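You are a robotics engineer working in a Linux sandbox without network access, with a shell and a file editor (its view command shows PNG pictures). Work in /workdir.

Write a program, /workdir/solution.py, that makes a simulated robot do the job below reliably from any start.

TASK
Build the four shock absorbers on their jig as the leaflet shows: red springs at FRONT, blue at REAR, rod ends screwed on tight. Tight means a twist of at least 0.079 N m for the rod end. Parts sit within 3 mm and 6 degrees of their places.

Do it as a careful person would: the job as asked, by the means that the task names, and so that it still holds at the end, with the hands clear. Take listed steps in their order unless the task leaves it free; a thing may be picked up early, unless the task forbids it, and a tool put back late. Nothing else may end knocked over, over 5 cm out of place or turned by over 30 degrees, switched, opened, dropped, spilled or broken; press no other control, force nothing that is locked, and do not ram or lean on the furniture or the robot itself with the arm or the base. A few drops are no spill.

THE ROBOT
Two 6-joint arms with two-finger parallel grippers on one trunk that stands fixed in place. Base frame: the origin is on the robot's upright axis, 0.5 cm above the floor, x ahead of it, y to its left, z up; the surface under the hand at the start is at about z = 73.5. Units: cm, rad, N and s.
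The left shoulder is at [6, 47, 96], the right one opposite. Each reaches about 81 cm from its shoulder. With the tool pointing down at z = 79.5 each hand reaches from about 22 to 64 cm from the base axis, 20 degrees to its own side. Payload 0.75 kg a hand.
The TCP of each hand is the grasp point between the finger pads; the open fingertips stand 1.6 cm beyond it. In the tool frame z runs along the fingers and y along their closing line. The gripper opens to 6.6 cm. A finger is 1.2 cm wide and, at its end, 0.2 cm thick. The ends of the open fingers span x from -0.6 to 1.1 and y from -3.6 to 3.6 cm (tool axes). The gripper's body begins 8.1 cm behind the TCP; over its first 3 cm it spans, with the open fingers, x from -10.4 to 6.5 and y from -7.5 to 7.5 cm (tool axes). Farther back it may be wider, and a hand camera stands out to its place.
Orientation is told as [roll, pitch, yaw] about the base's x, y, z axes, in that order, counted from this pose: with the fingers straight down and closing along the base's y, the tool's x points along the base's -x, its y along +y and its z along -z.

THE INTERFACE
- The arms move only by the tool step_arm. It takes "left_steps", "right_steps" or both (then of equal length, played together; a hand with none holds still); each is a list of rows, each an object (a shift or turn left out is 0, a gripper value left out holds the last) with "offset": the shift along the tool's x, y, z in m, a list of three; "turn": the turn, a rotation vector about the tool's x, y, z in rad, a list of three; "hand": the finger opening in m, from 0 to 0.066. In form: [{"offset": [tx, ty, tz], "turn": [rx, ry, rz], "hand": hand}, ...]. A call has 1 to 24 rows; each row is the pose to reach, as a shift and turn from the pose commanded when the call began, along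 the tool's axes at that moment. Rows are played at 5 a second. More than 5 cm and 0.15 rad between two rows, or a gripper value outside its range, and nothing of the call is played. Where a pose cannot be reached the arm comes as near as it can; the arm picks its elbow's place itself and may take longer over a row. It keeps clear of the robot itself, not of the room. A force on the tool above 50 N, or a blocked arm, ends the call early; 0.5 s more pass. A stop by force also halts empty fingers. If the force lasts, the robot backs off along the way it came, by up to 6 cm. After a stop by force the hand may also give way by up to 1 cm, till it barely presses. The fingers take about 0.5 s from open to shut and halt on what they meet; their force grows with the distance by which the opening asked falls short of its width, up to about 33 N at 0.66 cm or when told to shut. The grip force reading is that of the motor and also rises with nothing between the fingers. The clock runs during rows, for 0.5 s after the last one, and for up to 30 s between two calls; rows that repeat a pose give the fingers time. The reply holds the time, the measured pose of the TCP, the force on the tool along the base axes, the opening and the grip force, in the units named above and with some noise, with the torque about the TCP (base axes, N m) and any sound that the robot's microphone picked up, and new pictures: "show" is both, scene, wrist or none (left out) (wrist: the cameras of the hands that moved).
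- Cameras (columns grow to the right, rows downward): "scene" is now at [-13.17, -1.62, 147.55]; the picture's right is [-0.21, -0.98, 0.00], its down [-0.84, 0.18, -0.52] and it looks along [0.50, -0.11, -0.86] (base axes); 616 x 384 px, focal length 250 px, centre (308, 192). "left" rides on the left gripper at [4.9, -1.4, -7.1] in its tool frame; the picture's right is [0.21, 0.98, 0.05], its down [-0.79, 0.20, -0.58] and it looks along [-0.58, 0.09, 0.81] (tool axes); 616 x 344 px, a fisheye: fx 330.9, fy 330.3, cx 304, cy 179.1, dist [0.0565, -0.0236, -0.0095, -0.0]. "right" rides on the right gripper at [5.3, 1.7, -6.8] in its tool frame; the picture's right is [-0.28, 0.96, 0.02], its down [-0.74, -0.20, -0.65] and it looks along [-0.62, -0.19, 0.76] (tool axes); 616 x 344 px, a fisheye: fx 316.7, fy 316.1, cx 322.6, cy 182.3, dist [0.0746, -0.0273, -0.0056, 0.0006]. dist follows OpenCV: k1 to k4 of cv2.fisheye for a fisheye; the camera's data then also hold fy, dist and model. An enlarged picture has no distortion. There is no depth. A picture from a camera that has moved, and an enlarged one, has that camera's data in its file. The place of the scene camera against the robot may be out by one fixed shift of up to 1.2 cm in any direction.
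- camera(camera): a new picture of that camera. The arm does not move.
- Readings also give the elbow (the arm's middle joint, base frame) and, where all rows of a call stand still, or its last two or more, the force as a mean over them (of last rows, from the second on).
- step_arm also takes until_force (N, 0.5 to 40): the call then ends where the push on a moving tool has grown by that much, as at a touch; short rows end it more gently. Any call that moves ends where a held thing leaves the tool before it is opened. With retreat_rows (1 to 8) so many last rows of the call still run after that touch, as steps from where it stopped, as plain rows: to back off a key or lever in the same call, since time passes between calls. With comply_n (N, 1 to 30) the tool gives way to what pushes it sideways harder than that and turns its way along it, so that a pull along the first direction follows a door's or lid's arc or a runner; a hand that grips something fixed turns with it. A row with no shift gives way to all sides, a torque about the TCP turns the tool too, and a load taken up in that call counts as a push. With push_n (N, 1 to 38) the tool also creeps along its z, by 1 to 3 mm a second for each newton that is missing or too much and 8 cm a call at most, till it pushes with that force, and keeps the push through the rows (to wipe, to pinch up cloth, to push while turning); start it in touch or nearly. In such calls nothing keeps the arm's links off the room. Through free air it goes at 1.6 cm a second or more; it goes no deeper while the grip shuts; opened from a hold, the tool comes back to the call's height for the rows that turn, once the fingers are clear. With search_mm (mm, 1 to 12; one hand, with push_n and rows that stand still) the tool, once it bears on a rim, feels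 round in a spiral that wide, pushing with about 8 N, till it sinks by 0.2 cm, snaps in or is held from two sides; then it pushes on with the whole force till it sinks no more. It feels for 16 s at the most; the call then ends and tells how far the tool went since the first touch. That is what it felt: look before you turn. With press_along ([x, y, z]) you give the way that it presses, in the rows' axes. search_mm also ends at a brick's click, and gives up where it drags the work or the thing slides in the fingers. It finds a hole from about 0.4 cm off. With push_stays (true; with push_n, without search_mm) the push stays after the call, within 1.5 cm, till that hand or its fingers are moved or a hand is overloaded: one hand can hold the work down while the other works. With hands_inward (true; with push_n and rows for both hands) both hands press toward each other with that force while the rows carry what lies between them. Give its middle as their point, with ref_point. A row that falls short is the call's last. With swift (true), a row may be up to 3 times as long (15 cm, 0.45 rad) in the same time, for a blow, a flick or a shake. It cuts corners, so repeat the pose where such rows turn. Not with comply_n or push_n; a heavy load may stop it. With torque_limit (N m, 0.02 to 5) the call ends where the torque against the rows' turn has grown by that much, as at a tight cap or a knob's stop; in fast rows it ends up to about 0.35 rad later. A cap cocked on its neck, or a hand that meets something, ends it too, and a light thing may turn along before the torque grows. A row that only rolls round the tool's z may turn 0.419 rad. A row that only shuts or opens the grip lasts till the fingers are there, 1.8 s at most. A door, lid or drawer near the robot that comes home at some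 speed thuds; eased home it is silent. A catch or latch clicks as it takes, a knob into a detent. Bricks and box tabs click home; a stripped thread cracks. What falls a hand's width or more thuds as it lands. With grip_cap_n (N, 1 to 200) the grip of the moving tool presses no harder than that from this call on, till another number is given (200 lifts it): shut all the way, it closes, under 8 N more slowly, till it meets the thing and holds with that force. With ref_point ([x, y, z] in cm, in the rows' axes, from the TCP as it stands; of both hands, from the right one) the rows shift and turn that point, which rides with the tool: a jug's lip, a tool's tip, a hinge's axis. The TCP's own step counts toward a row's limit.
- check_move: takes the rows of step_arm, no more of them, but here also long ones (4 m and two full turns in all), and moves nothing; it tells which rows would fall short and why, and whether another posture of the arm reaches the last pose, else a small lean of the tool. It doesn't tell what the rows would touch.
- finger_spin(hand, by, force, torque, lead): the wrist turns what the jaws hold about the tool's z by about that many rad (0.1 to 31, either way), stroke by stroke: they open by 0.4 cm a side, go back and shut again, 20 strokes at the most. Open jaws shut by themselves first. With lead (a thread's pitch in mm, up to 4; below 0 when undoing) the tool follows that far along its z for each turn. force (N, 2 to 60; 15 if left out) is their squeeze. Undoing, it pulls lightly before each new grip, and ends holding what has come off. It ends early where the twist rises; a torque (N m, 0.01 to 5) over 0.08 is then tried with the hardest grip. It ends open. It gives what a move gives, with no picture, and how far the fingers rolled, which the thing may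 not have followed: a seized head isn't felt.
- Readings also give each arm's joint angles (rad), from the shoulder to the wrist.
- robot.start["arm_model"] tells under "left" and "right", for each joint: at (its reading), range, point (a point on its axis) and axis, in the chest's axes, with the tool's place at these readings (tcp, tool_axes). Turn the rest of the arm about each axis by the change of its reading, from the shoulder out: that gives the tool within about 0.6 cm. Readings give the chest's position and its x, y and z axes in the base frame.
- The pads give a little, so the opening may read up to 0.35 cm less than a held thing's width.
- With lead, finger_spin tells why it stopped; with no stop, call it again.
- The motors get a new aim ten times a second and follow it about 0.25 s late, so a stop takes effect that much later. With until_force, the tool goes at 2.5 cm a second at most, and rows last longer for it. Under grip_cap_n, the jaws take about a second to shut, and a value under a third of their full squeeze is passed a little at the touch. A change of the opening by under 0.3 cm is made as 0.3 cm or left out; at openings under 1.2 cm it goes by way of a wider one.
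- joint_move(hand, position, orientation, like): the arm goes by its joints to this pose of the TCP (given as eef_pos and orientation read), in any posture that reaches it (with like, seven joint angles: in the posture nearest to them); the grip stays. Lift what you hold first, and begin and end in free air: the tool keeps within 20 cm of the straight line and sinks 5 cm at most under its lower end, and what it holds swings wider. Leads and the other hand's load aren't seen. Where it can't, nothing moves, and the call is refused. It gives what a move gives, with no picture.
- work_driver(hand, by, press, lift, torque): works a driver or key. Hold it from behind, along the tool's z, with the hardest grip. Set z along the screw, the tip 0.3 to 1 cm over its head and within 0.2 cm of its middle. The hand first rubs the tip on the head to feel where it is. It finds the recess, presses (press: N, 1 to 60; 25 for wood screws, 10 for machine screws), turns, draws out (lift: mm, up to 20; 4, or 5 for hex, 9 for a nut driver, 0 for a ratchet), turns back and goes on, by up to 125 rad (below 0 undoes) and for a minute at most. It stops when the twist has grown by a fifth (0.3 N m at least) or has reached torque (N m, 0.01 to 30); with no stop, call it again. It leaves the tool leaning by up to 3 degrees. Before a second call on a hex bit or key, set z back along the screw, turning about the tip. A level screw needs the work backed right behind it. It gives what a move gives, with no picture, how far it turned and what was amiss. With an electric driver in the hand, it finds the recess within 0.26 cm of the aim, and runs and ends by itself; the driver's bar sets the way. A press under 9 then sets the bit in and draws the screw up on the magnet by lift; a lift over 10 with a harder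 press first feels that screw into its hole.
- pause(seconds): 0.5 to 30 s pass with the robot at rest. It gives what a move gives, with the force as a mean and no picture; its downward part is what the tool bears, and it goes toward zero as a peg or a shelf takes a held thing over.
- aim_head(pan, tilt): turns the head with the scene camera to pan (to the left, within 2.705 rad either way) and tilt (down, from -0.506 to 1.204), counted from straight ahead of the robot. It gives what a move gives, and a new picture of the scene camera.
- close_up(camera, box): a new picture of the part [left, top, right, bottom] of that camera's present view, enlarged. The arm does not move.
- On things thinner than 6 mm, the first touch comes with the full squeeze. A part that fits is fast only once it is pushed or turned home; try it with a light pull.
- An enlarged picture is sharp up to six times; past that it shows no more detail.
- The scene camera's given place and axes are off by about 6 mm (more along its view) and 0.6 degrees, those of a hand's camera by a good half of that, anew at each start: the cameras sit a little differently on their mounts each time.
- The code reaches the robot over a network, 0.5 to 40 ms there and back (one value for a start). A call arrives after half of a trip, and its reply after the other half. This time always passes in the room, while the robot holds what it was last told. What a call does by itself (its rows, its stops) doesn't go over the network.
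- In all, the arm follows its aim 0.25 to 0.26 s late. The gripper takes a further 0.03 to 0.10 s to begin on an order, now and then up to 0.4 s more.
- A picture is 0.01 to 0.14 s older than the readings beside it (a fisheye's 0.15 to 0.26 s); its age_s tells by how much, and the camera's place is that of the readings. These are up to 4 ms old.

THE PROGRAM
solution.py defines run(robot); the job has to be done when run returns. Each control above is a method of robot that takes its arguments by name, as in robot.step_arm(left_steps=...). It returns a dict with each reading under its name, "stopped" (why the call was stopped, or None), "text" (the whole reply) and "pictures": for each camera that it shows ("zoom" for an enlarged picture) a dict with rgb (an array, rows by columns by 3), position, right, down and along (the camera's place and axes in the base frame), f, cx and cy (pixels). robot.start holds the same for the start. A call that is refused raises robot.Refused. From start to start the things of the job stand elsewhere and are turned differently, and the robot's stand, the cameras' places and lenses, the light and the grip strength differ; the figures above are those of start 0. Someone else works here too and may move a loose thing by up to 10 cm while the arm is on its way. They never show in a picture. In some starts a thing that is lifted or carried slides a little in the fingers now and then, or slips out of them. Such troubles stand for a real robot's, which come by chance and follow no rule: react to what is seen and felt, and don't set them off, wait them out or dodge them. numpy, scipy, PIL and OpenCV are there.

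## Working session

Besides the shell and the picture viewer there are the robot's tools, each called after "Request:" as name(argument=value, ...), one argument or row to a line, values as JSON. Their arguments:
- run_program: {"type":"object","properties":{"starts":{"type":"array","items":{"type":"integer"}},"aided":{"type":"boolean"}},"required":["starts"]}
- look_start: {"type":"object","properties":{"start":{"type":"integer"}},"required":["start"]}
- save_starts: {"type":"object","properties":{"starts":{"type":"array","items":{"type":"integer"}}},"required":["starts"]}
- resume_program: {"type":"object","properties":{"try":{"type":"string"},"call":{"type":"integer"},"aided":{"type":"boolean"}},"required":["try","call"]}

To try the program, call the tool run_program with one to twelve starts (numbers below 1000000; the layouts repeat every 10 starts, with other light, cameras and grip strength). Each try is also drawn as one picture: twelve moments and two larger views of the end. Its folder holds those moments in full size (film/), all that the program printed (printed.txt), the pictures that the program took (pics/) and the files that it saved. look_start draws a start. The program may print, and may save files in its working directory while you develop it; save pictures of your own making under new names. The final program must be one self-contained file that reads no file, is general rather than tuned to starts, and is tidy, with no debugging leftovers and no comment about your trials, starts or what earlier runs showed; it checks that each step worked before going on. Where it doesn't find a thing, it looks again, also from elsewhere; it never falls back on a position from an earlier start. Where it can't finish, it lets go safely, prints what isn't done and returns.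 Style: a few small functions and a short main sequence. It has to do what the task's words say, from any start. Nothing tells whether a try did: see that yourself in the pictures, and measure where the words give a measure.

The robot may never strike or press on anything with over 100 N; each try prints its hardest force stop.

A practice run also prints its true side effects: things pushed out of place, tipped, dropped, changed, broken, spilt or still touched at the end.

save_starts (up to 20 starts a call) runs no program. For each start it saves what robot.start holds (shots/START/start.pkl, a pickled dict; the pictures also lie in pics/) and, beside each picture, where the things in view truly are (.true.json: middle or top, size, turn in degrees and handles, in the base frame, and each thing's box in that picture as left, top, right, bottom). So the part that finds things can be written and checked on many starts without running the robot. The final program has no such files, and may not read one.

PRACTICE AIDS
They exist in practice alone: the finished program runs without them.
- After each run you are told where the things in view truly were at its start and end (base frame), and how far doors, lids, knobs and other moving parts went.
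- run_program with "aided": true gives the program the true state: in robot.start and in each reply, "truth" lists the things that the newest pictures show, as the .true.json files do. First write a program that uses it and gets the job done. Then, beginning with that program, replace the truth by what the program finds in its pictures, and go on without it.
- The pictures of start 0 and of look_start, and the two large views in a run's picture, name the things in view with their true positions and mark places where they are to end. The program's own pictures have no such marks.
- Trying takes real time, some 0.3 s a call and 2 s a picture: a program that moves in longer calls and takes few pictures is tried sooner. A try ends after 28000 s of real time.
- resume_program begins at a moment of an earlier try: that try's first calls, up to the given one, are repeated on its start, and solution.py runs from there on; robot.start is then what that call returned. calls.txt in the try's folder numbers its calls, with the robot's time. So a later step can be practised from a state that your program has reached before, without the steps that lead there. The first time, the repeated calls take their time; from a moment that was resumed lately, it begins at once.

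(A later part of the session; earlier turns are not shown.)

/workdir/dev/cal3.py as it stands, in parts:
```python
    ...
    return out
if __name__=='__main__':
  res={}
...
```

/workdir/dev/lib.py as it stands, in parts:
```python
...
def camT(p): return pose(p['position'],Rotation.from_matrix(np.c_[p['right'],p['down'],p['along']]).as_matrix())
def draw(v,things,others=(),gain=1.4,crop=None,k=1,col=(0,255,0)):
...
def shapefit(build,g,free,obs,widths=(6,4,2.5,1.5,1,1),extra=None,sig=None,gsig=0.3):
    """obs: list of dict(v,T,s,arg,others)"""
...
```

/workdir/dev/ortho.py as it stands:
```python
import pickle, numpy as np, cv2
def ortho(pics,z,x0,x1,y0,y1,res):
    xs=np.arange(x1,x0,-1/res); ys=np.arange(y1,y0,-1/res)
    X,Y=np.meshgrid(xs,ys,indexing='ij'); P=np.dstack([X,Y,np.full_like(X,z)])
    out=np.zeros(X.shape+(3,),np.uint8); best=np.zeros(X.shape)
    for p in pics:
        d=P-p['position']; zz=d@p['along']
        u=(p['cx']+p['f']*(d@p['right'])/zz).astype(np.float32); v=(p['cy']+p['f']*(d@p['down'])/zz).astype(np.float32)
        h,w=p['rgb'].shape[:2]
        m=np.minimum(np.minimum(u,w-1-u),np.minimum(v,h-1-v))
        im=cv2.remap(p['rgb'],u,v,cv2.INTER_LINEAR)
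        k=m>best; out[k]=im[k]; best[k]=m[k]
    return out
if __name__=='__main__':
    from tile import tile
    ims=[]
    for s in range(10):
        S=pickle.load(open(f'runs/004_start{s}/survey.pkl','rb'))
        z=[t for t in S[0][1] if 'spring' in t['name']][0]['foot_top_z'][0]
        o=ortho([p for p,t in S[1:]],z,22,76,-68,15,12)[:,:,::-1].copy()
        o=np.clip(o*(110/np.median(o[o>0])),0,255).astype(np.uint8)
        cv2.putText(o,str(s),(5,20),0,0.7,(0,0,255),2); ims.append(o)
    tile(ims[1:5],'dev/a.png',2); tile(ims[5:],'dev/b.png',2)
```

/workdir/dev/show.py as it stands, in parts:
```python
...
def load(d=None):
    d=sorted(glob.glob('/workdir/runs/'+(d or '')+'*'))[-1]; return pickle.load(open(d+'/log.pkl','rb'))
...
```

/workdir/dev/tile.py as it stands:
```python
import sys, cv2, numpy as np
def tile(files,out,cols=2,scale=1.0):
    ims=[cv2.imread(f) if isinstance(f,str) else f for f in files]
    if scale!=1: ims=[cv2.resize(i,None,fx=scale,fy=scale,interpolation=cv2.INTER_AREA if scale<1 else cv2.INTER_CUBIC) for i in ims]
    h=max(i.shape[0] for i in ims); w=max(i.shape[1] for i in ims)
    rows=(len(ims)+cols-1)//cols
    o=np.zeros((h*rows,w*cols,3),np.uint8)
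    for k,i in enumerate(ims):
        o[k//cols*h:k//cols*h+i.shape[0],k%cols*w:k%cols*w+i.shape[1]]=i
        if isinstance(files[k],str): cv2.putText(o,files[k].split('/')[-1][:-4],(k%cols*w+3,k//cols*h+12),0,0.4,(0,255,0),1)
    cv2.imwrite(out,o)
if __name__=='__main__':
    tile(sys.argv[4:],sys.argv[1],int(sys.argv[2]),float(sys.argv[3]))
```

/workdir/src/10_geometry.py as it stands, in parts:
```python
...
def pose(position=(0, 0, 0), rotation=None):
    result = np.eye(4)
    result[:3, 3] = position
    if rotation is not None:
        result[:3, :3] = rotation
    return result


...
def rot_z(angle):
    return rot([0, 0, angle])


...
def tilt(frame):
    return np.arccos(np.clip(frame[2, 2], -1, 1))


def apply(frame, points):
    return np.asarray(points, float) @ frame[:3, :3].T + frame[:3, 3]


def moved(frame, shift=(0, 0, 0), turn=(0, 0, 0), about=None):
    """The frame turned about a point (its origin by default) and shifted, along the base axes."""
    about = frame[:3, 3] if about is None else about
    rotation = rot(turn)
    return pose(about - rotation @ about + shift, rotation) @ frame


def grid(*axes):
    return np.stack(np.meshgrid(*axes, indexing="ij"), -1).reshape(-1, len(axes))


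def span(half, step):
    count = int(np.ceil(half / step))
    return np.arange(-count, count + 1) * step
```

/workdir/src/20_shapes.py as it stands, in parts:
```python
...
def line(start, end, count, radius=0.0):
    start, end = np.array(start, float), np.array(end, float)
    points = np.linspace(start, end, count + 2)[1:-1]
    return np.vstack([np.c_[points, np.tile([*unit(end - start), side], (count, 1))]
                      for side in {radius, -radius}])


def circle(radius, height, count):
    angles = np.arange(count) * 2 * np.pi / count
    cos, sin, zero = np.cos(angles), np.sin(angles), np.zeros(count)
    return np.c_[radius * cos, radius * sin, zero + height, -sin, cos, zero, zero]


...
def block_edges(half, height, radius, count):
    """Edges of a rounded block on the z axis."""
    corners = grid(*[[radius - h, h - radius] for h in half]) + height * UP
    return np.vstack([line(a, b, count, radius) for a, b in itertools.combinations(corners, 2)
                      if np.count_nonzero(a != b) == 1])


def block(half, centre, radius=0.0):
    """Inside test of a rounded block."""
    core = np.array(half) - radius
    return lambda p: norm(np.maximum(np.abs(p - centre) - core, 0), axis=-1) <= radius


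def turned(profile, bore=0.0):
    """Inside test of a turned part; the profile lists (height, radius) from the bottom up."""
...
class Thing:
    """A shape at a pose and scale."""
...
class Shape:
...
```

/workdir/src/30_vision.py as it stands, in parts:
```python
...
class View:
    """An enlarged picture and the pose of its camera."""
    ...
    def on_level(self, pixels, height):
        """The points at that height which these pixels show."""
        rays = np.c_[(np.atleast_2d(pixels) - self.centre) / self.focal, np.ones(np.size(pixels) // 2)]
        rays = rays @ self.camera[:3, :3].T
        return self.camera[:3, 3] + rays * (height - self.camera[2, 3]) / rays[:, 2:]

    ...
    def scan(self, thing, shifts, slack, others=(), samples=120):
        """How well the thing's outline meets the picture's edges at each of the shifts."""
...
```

View /workdir/start0/pics/000_scene.png

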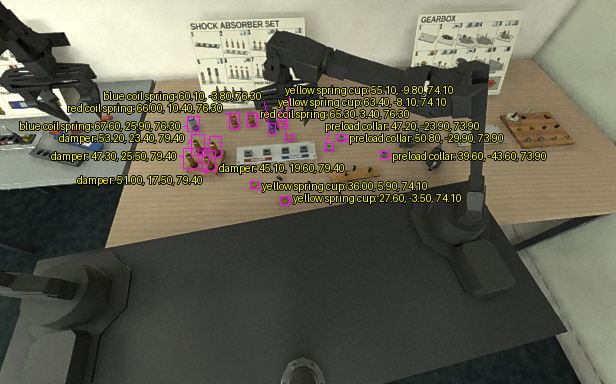

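```bash
cd /workdir/dev && cat > t.py <<'E'
from lib import *
LOG,PICS=pickle.load(open('parts0.pkl','rb'))
for i,p in enumerate(PICS): print(i,p['tag'],p['cam'],p['rgb'].shape,round(p['f']),np.round(p['position'],1),np.round(p['along'],2))
def gm(p): return np.clip(255*(p['rgb'][:,:,::-1]/255.)**.7,0,255).astype(np.uint8)
tile([gm(p) for p in PICS if p['tag'] in('collar','cup','rod','rodup')],'a.png',4,0.5)
tile([gm(p) for p in PICS if p['tag'] in('damper','spring')],'b.png',3,0.7)
E
python t.py
```

```text
0 collar right (616, 616, 3) 776 [ 45.  -30.4  86.1] [ 0.65  0.05 -0.76]
1 collar right (616, 616, 3) 776 [ 42.3 -34.6  81.9] [ 0.85  0.43 -0.31]
2 collar right (616, 616, 3) 776 [ 45.2 -23.8  84.1] [ 0.55 -0.63 -0.55]
3 collar right (616, 616, 3) 788 [ 47.7 -29.4  87.2] [ 0.4  -0.04 -0.92]
4 cup right (616, 616, 3) 776 [23.6 -7.8 86.3] [ 0.45  0.48 -0.75]
5 cup right (616, 616, 3) 776 [ 24.4 -12.9  82. ] [ 0.34  0.89 -0.32]
6 cup right (616, 616, 3) 776 [19.3 -2.9 84.1] [ 0.84 -0.1  -0.54]
7 cup right (616, 616, 3) 780 [25.  -5.  87.4] [ 0.34  0.24 -0.91]
8 rod right (616, 616, 3) 776 [32.  -6.8 86.2] [ 0.51  0.4  -0.76]
9 rod right (616, 616, 3) 776 [ 32.  -11.9  82.1] [ 0.47  0.83 -0.31]
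10 rod right (616, 616, 3) 776 [28.6 -1.1 84.6] [ 0.81 -0.22 -0.55]
11 rod right (616, 616, 3) 776 [33.8 -4.2 88.1] [ 0.37  0.19 -0.91]
12 rodup right (616, 616, 3) 776 [ 29.3 -29.1  87.7] [ 0.61  0.19 -0.77]
13 rodup right (616, 616, 3) 775 [ 27.3 -33.9  83.4] [ 0.72  0.61 -0.35]
14 rodup right (616, 616, 3) 776 [ 28.2 -22.7  85.8] [ 0.68 -0.49 -0.55]
15 rodup right (616, 616, 3) 780 [ 32.1 -27.4  89. ] [ 0.41  0.05 -0.91]
16 damper left (616, 616, 3) 673 [39.8 27.8 95.2] [ 0.75 -0.29 -0.6 ]
17 damper left (616, 616, 3) 670 [35.6 26.2 90.5] [ 0.97 -0.08 -0.23]
18 damper left (616, 616, 3) 681 [36.1 32.1 88. ] [ 0.9  -0.42 -0.13]
19 spring left (616, 616, 3) 681 [60.5 25.8 90.1] [ 0.75  0.05 -0.67]
20 spring left (616, 616, 3) 681 [56.5 22.5 84.6] [ 0.89  0.32 -0.32]
21 spring left (616, 616, 3) 681 [54.9 29.2 82.5] [ 0.97 -0.16 -0.17]
22 hand scene (384, 616, 3) 1250 [-11.4  -0.9 149.5] [ 0.69 -0.07 -0.72]
23 fing scene (384, 616, 3) 2499 [-11.4  -0.9 149.5] [ 0.69 -0.07 -0.72]
24 hand scene (384, 616, 3) 1250 [-11.4  -0.9 149.5] [ 0.69 -0.07 -0.72]
25 fing scene (384, 616, 3) 2499 [-11.4  -0.9 149.5] [ 0.69 -0.07 -0.72]
26 own right (616, 616, 3) 499 [ 35.2  -9.8 104.8] [ 0.31  0.74 -0.6 ]
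27 fing scene (384, 616, 3) 2499 [-11.4  -0.9 149.5] [ 0.69 -0.07 -0.72]
28 own right (616, 616, 3) 499 [ 35.2  -9.8 104.8] [ 0.31  0.74 -0.6 ]
29 fing scene (384, 616, 3) 2499 [-11.4  -0.9 149.5] [ 0.69 -0.07 -0.72]
30 own right (616, 616, 3) 499 [ 35.2  -9.8 104.8] [ 0.31  0.74 -0.6 ]
```

View /workdir/dev/a.png

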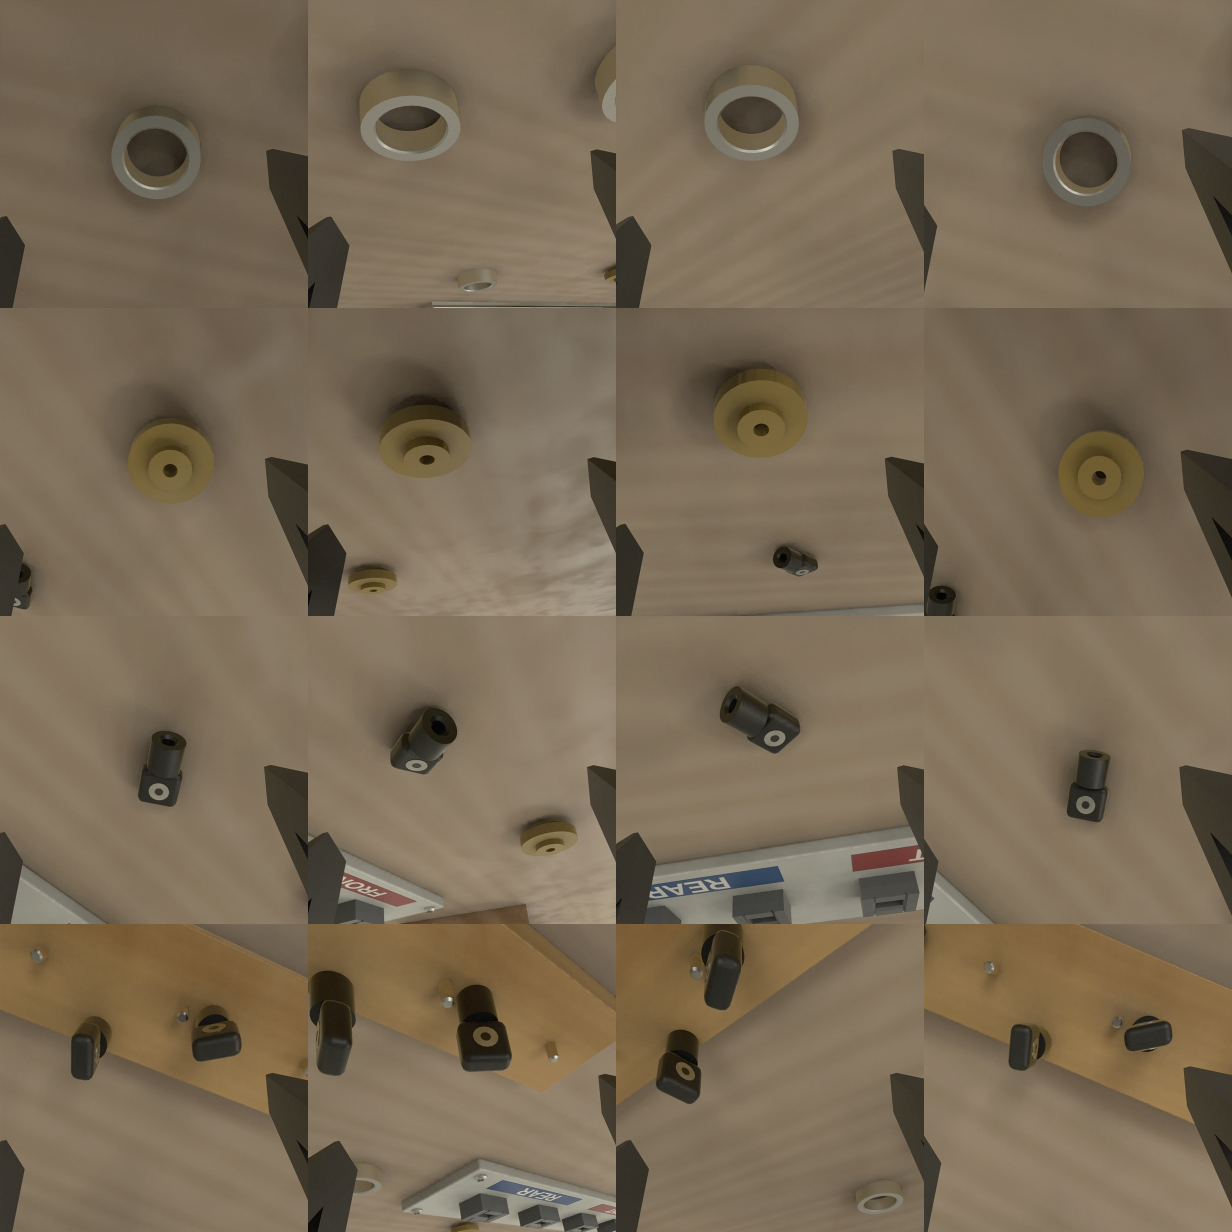

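View /workdir/dev/b.png

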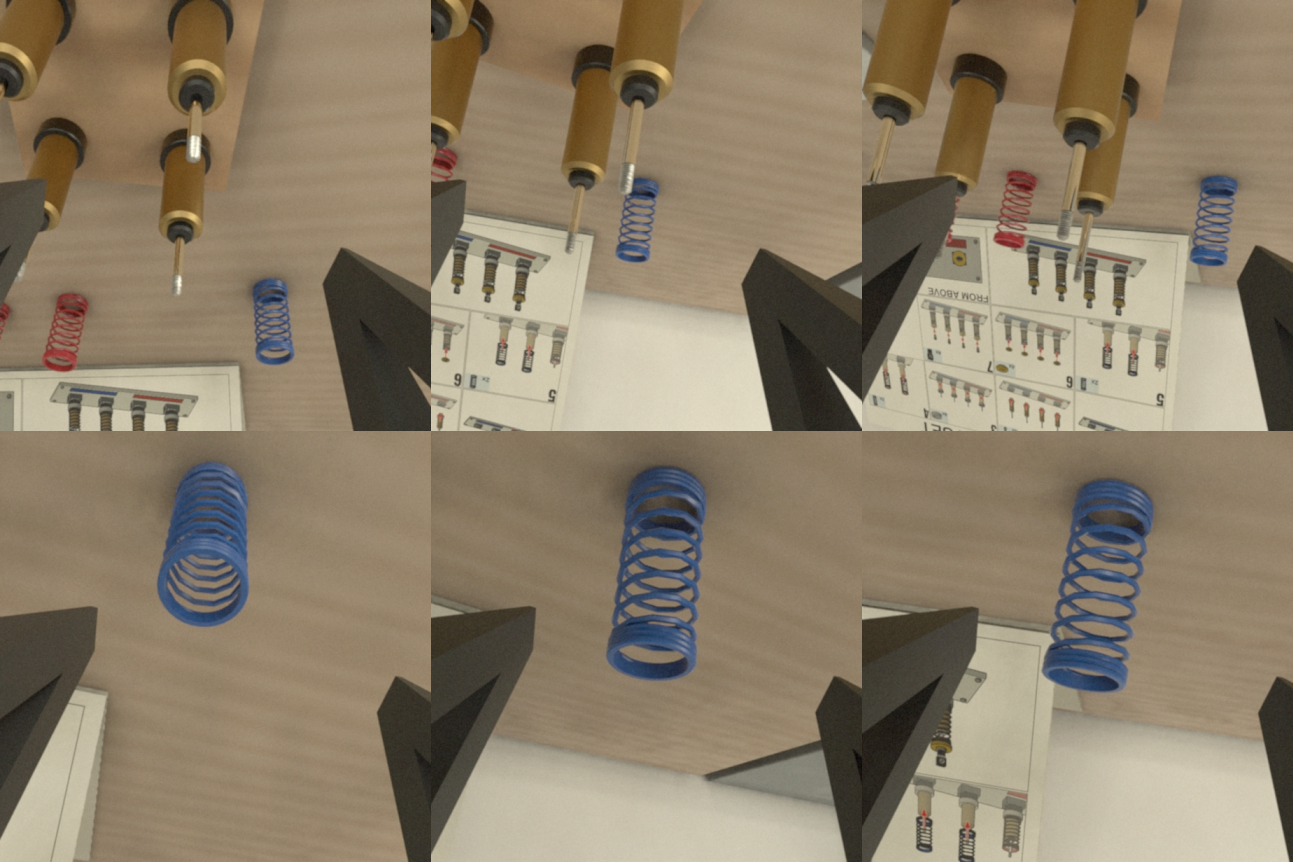

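```bash
cd /workdir/dev && cat > sf1.py <<'E'
from lib import *
LOG,PICS=pickle.load(open('parts0.pkl','rb'))
S=1.047
def side(r,a,b,n): return line((0,0,a),(0,0,b),n,r)
def collar(g,_):
    R,ri,rc,h,hc=g
    return Shape('collar',[circle(R,h,48),circle(R,0,48),circle(rc,h,40),circle(ri,h-hc,40),circle(ri,hc,40),side(R,0,h,4)],[turned([(0,R-.02),(h-0.02,R-.02)],rc+.01)])
def cup(g,_):
    R,h1,rb,h,rh=g
    return Shape('cup',[circle(R,h1,48),circle(R,0,48),circle(rb,h1,30),circle(rb,h,30),circle(rh,h,16),side(R,0,h1,3),side(rb,h1,h,3)],[turned([(0,R-.02),(h1-.01,R-.02),(h1-.009,rb-.02),(h-.01,rb-.02)],0)])
def rod(g,_):
    R,h1,a,b,h,r,ro,ri,zc,rh,h0=g
    E=[circle(R,0,30),circle(R,h1,30),side(R,0,h1,8),block_edges((a,b,(h-h0)/2),(h+h0)/2,r,6),circle(rh,0,12)]
    for s in (1,-1):
        for rr in (ro,ri):
            c=circle(rr,s*(b+.005),16); c=c[:,[0,2,1,3,5,4,6]]; c[:,2]+=zc; E.append(c)
    return Shape('rod',E,[turned([(0.01,R-.02),(h1-.01,R-.02)],0),block((a-.01,b-.01,(h-h0)/2-.01),(0,0,(h+h0)/2),r)])
def spring(g,_):
    R,ri,h,hr=g
    return Shape('spring',[circle(R,h,48),circle(ri,h,48),circle(R,0,48),circle(R,h-hr,48),circle(R,hr,48),circle(ri,h-hr,48),side(R,0,hr,4),side(R,h-hr,h,4)],[turned([(0,R-.02),(h-0.02,R-.02)],ri+.02)])
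def init(tag,build,g,name,Rs=None):
    obs=[]
    for p in PICS:
        if p['tag']!=tag: continue
        v=View(p,camT(p)); c=apply(p['T'],[0,0,4]); t=min([t for t in p['truth'] if name in t['name']],key=lambda t:norm(t['centre']-c)); 
        C=[]
        for R in Rs or [np.eye(3)]:
            T=pose(t['centre'],R)@pose([0,0,-H*S/2]); th=Thing(build(g,None),T,S)
            ax=np.linalg.svd((T[:3,3]-v.camera[:3,3])[None])[2]; sh=grid(span(3,.5),span(4,.1),span(4,.1))@ax
            sc=v.scan(th,sh,4); C.append((sc.max(),th.at(moved(T,sh[sc.argmax()]))))
        th=max(C,key=lambda c:c[0])[1]; th,q=v.fit(th,reach=6,sigma=(1,1,1,.1,.1,.2)); obs.append(dict(v=v,T=th.pose,s=S)); 
    return obs
if __name__=='__main__':
  ims=[]
  for tag,build,g,name,free,H in (('collar',collar,[1.35,.9,.98,.85,.08],'collar',[1,2,3,4],.85),('cup',cup,[1.3,.55,.62,1.1,.2],'cup',[1,2,3,4],1.1),('spring',spring,[1.25,1.03,5.5,.5],'spring',[1,2,3],5.5)):
    obs=init(tag,build,g,name); g=shapefit(build,g,free,obs,widths=(4,3,2,1.5,1,1)); print(tag,g,[(round(o['q'],2),round(o['res'],2),round(np.degrees(tilt(o['T'])),1)) for o in obs])
    ims+=[draw(o['v'],[Thing(build(g,None),o['T'],S)],crop=320) for o in obs]
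  g=[.5,1.1,.65,.3,2.3,.15,.3,.12,1.7,.2,1.1];H=2.3
  obs=init('rodup',rod,g,'rod',[rot_z(a) for a in np.arange(0,3.1,.4)])+init('rod',rod,g,'rod',[rot_z(a)@rot([1.68,0,0]) for a in np.arange(0,6.2,.3)])
  g=shapefit(rod,g,[0,1,2,3,5,6,7,8,9,10],obs,widths=(4,3,2,1.5,1,1)); print(g,[(round(o['q'],2),round(o['res'],2),round(np.degrees(tilt(o['T'])),1)) for o in obs])
  ims+=[draw(o['v'],[Thing(rod(g,None),o['T'],S)],crop=320) for o in obs]
  tile(ims,'a.png',4)
E
time python sf1.py; python - <<'E'
import pickle
LOG,PICS=pickle.load(open('/workdir/dev/parts0.pkl','rb'))
for t in PICS[8]['truth']: print(t)
E
```

```text
collar [1.35  0.956 1.014 0.845 0.059] [(np.float64(0.89), np.float64(0.11), np.float64(3.8)), (np.float64(0.93), np.float64(0.1), np.float64(1.3)), (np.float64(0.9), np.float64(0.13), np.float64(3.3)), (np.float64(0.88), np.float64(0.12), np.float64(5.0))]
cup [1.3   0.577 0.624 1.164 0.203] [(np.float64(0.63), np.float64(0.36), np.float64(7.6)), (np.float64(0.48), np.float64(0.19), np.float64(1.9)), (np.float64(0.52), np.float64(0.35), np.float64(6.3)), (np.float64(0.82), np.float64(0.39), np.float64(5.4))]
spring [1.25  1.052 5.485 0.515] [(np.float64(0.48), np.float64(0.6), np.float64(2.3)), (np.float64(0.58), np.float64(0.56), np.float64(1.2)), (np.float64(0.64), np.float64(0.52), np.float64(1.2))]
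{'name': 'damper', 'centre': [47.3, 25.5, 79.4], 'size': [2.6, 2.6, 10.4], 'yaw': 67.0, 'tilt': 0, 'foot_top_z': [74.2, 84.6]}
{'name': 'preload collar', 'centre': [50.8, -29.9, 73.9], 'size': [2.8, 2.8, 0.9], 'yaw': -118.0, 'tilt': 0, 'foot_top_z': [73.5, 74.4]}
{'name': 'red coil spring', 'centre': [66.0, 10.4, 76.3], 'size': [2.6, 2.6, 5.8], 'yaw': -104.0, 'tilt': 0, 'foot_top_z': [73.5, 79.2]}
{'name': 'yellow spring cup', 'centre': [36.0, 5.9, 74.1], 'size': [2.7, 2.7, 1.2], 'yaw': 35.0, 'tilt': 0, 'foot_top_z': [73.5, 74.6]}
{'name': 'damper', 'centre': [53.2, 23.4, 79.4], 'size': [2.6, 2.6, 10.4], 'yaw': 37.0, 'tilt': 0, 'foot_top_z': [74.2, 84.6]}
{'name': 'preload collar', 'centre': [47.2, -23.9, 73.9], 'size': [2.8, 2.8, 0.9], 'yaw': -77.0, 'tilt': 0, 'foot_top_z': [73.5, 74.4]}
{'name': 'red coil spring', 'centre': [65.3, 3.4, 76.3], 'size': [2.6, 2.6, 5.8], 'yaw': -83.0, 'tilt': 0, 'foot_top_z': [73.5, 79.2]}
{'name': 'yellow spring cup', 'centre': [63.4, -8.1, 74.1], 'size': [2.7, 2.7, 1.2], 'yaw': 149.0, 'tilt': 0, 'foot_top_z': [73.5, 74.6]}
{'name': 'damper', 'centre': [45.1, 19.6, 79.4], 'size': [2.6, 2.6, 10.4], 'yaw': -139.0, 'tilt': 0, 'foot_top_z': [74.2, 84.6]}
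{'name': 'preload collar', 'centre': [65.8, -20.1, 73.9], 'size': [2.8, 2.8, 0.9], 'yaw': 155.0, 'tilt': 0, 'foot_top_z': [73.5, 74.4]}
{'name': 'blue coil spring', 'centre': [67.6, 25.9, 76.3], 'size': [2.6, 2.6, 5.8], 'yaw': -9.0, 'tilt': 0, 'foot_top_z': [73.5, 79.2]}
{'name': 'yellow spring cup', 'centre': [27.6, -3.5, 74.1], 'size': [2.7, 2.7, 1.2], 'yaw': 3.0, 'tilt': 0, 'foot_top_z': [73.5, 74.6]}
{'name': 'damper', 'centre': [51.0, 17.5, 79.4], 'size': [2.6, 2.6, 10.4], 'yaw': -157.0, 'tilt': 0, 'foot_top_z': [74.2, 84.6]}
{'name': 'preload collar', 'centre': [39.6, -43.6, 73.9], 'size': [2.8, 2.8, 0.9], 'yaw': -175.0, 'tilt': 0, 'foot_top_z': [73.5, 74.4]}
{'name': 'blue coil spring', 'centre': [60.1, -3.8, 76.3], 'size': [2.6, 2.6, 5.8], 'yaw': -87.0, 'tilt': 0, 'foot_top_z': [73.5, 79.2]}
{'name': 'yellow spring cup', 'centre': [55.1, -9.8, 74.1], 'size': [2.7, 2.7, 1.2], 'yaw': -50.0, 'tilt': 0, 'foot_top_z': [73.5, 74.6]}Traceback (most recent call last):
  File "/workdir/dev/sf1.py", line 39, in <module>
    obs=init('rodup',rod,g,'rod',[rot_z(a) for a in np.arange(0,3.1,.4)])+init('rod',rod,g,'rod',[rot_z(a)@rot([1.68,0,0]) for a in np.arange(0,6.2,.3)])
        ~~~~^^^^^^^^^^^^^^^^^^^^^^^^^^^^^^^^^^^^^^^^^^^^^^^^^^^^^^^^^^^^^
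  File "/workdir/dev/sf1.py", line 25, in init
    v=View(p,camT(p)); c=apply(p['T'],[0,0,4]); t=min([t for t in p['truth'] if name in t['name']],key=lambda t:norm(t['centre']-c));
                                                  ~~~^^^^^^^^^^^^^^^^^^^^^^^^^^^^^^^^^^^^^^^^^^^^^^^^^^^^^^^^^^^^^^^^^^^^^^^^^^^^^^^
ValueError: min() iterable argument is empty

real	0m5.279s
user	0m5.616s
sys	0m0.264s
```

View /workdir/dev/a.png

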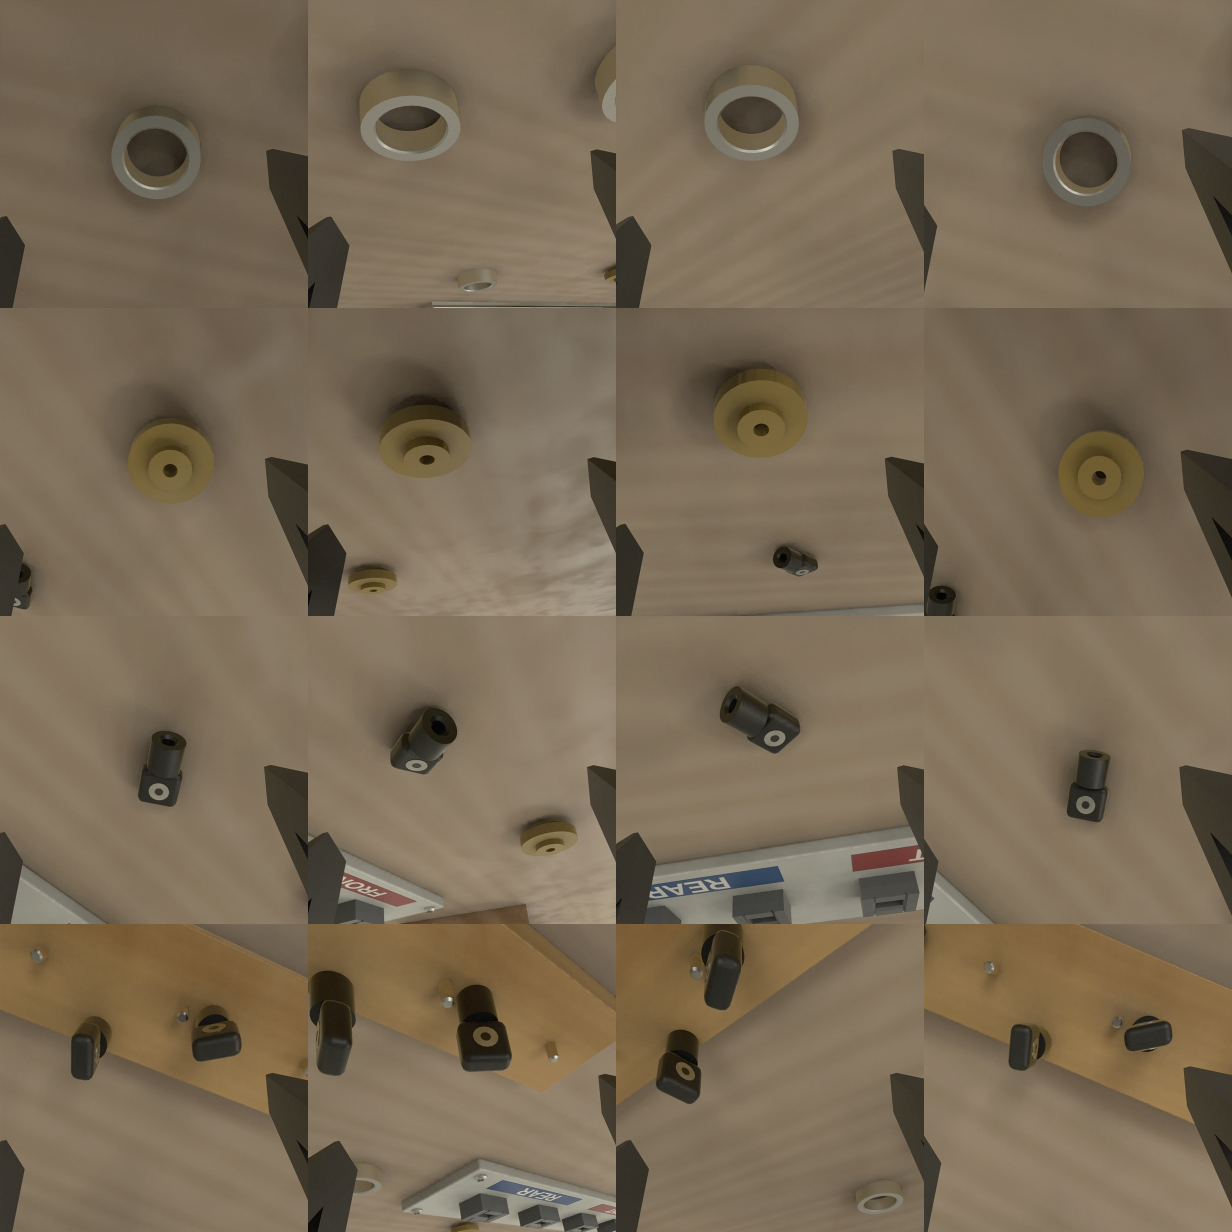

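```bash
cd /workdir/dev && cat > sf2.py <<'E'
from sf1 import *
def initpx(i,px,z,build,g,Rs,H):
    p=PICS[i]; v=View(p,camT(p)); c=v.on_level(np.array(px,float),z)[0]; C=[]
    for R in Rs:
        T=pose(c,R)@pose([0,0,-H*S]); th=Thing(build(g,None),T,S)
        ax=np.linalg.svd((c-v.camera[:3,3])[None])[2]; sh=grid(span(3,.5),span(.4,.05),span(.4,.05))@ax
        sc=v.scan(th,sh,3); C.append((sc.max(),th.at(moved(T,sh[sc.argmax()]))))
    C.sort(key=lambda c:-c[0]); th,q=max([v.fit(c[1],reach=6,sigma=(1,1,1,.1,.1,.2)) for c in C[:3]],key=lambda c:c[1]); return dict(v=v,T=th.pose,s=S)
def damper(g,_):
    Rc,z0,z1,Rb,z2,r3,z3,r4,z4,r5,z5,rr,z6,rt,H=g
    return Shape('d',[circle(Rc,z0,40),circle(Rc,z1,40),side(Rc,z0,z1,4),circle(Rb,z1,30),side(Rb,z1,z2,20),circle(Rb,z2,36),circle(r3,z3,30),circle(r4,z4,24),circle(r5,z5,20),side(rr,z5,z6,14),side(rt,z6,H,6),circle(rt,z6,8),circle(rt,H,12)],
      [turned([(z0,Rc-.02),(z1-.01,Rc-.02),(z1-.009,Rb-.02),(z2,Rb-.02),(z3,r3-.02),(z4,r4-.02),(z5-.01,r5-.02),(z5-.009,rr-.02),(H-.01,rr-.02)],0)])
if __name__=='__main__':
  g=[.5,1.1,.65,.3,2.3,.15,.3,.12,1.7,.2,1.1]
  lie=[rot_z(a)@rot([1.68,0,0]) for a in np.arange(0,6.2,.3)]; up=[rot_z(a) for a in np.arange(0,3.1,.3)]
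  obs=[initpx(8,(326,305),74,rod,g,lie,1.15),initpx(9,(232,250),74,rod,g,lie,1.15),initpx(10,(288,208),74,rod,g,lie,1.15),initpx(11,(330,340),74,rod,g,lie,1.15),
    initpx(12,(432,220),75.6,rod,g,up,1.15),initpx(12,(180,246),75.6,rod,g,up,1.15),initpx(13,(350,210),75.6,rod,g,up,1.15),initpx(14,(128,286),75.6,rod,g,up,1.15)]
  g=shapefit(rod,g,[0,1,2,3,5,6,7,8,9,10],obs,widths=(4,3,2,1.5,1,1)); print(g,[(round(o['q'],2),round(o['res'],2),round(np.degrees(tilt(o['T'])),1)) for o in obs])
  ims=[draw(o['v'],[Thing(rod(g,None),o['T'],S)],crop=200,k=1.5,gain=2) for o in obs]
  tile(ims,'a.png',4)
  g=[1.2,1.2,1.9,.87,6.0,.6,6.35,.52,6.7,.35,6.8,.17,9.3,.17,10]
  obs=[initpx(16,(281,120),80.6,damper,g,[np.eye(3)],6.2),initpx(16,(259,322),80.6,damper,g,[np.eye(3)],6.2),initpx(17,(219,247),80.6,damper,g,[np.eye(3)],6.2),initpx(17,(300,112),80.6,damper,g,[np.eye(3)],6.2),initpx(18,(318,176),80.6,damper,g,[np.eye(3)],6.2)]
  g=shapefit(damper,g,[0,1,2,4,5,6,7,8,9,10,11,12,13],obs,widths=(6,4,3,2,1.5,1,1)); print(g,[(round(o['q'],2),round(o['res'],2),round(np.degrees(tilt(o['T'])),1)) for o in obs])
  tile([draw(o['v'],[Thing(damper(g,None),o['T'],S)],crop=300,k=1.4,gain=1.6) for o in obs],'b.png',3)
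E
time python sf2.py | sed 's/np.float64//g'
```

```text
[0.524 1.08  0.672 0.317 2.3   0.158 0.337 0.139 1.732 0.222 1.087] [((0.81), (0.18), (92.4)), ((0.68), (0.26), (97.2)), ((0.76), (0.28), (94.2)), ((0.77), (0.28), (95.4)), ((0.73), (0.4), (4.3)), ((0.69), (0.29), (3.1)), ((0.74), (0.32), (5.2)), ((0.75), (0.3), (1.2))]
[ 1.119  1.42   2.195  0.87   6.236  0.542  6.459  0.481  6.829  0.359  6.914  0.168  9.39   0.161 10.   ] [((0.64), (0.33), (1.7)), ((0.59), (0.5), (1.9)), ((0.48), (0.51), (10.4)), ((0.53), (0.37), (2.0)), ((0.55), (0.41), (2.6))]
real	0m4.554s
user	0m5.191s
sys	0m0.366s
```

View /workdir/dev/a.png

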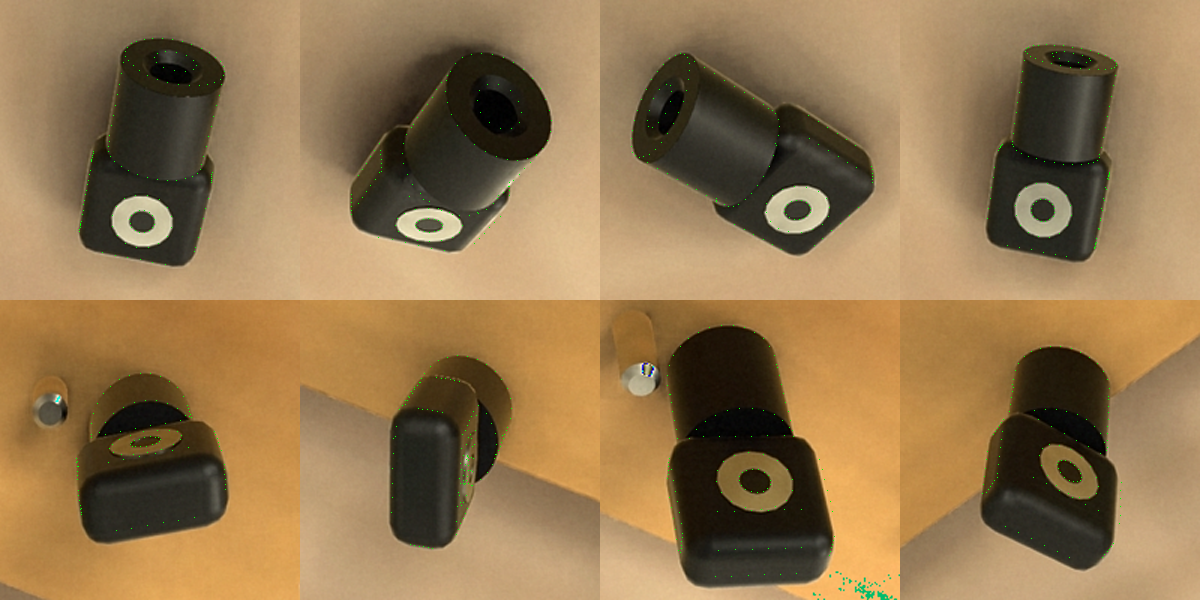

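View /workdir/dev/b.png

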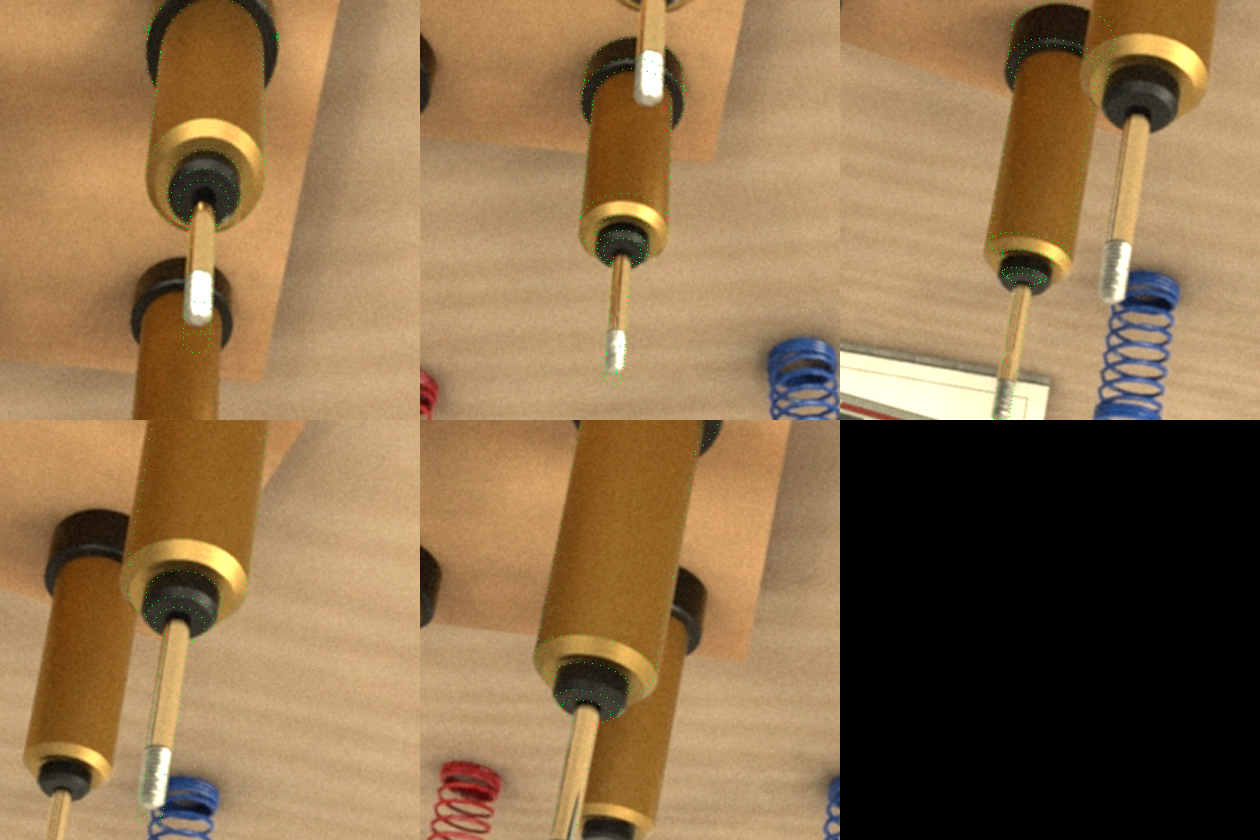

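```bash
cd /workdir/dev && cat > t.py <<'E'
from lib import *
from ortho import ortho
ims=[]
for s in range(10):
    S=pickle.load(open(f'../runs/004_start{s}/survey.pkl','rb'))
    z=[t for t in S[0][1] if 'spring' in t['name']][0]['foot_top_z'][0]
    o=ortho([S[0][0]],z,15,85,-80,50,5); o2=ortho([p for p,t in S[1:]],z,15,85,-80,50,10); o2=cv2.resize(o2,o.shape[1::-1],interpolation=cv2.INTER_AREA)
    m=cv2.erode((o2.sum(2)>0).astype(np.uint8),np.ones((3,3)))>0; o[m]=o2[m]; o=o[:,:,::-1].copy()
    o=np.clip(o*(120/np.median(o[o>0])),0,255).astype(np.uint8)
    cv2.putText(o,str(s),(5,20),0,0.7,(0,0,255),2)
    for y in (47,-47):
        for r in (59,72): cv2.circle(o,(int((50-y)*5),int((85-6)*5)),r*5,(255,255,0),1)
    ims.append(o)
tile(ims,'a.png',2)
E
python t.py
```

```text
(no output)
```

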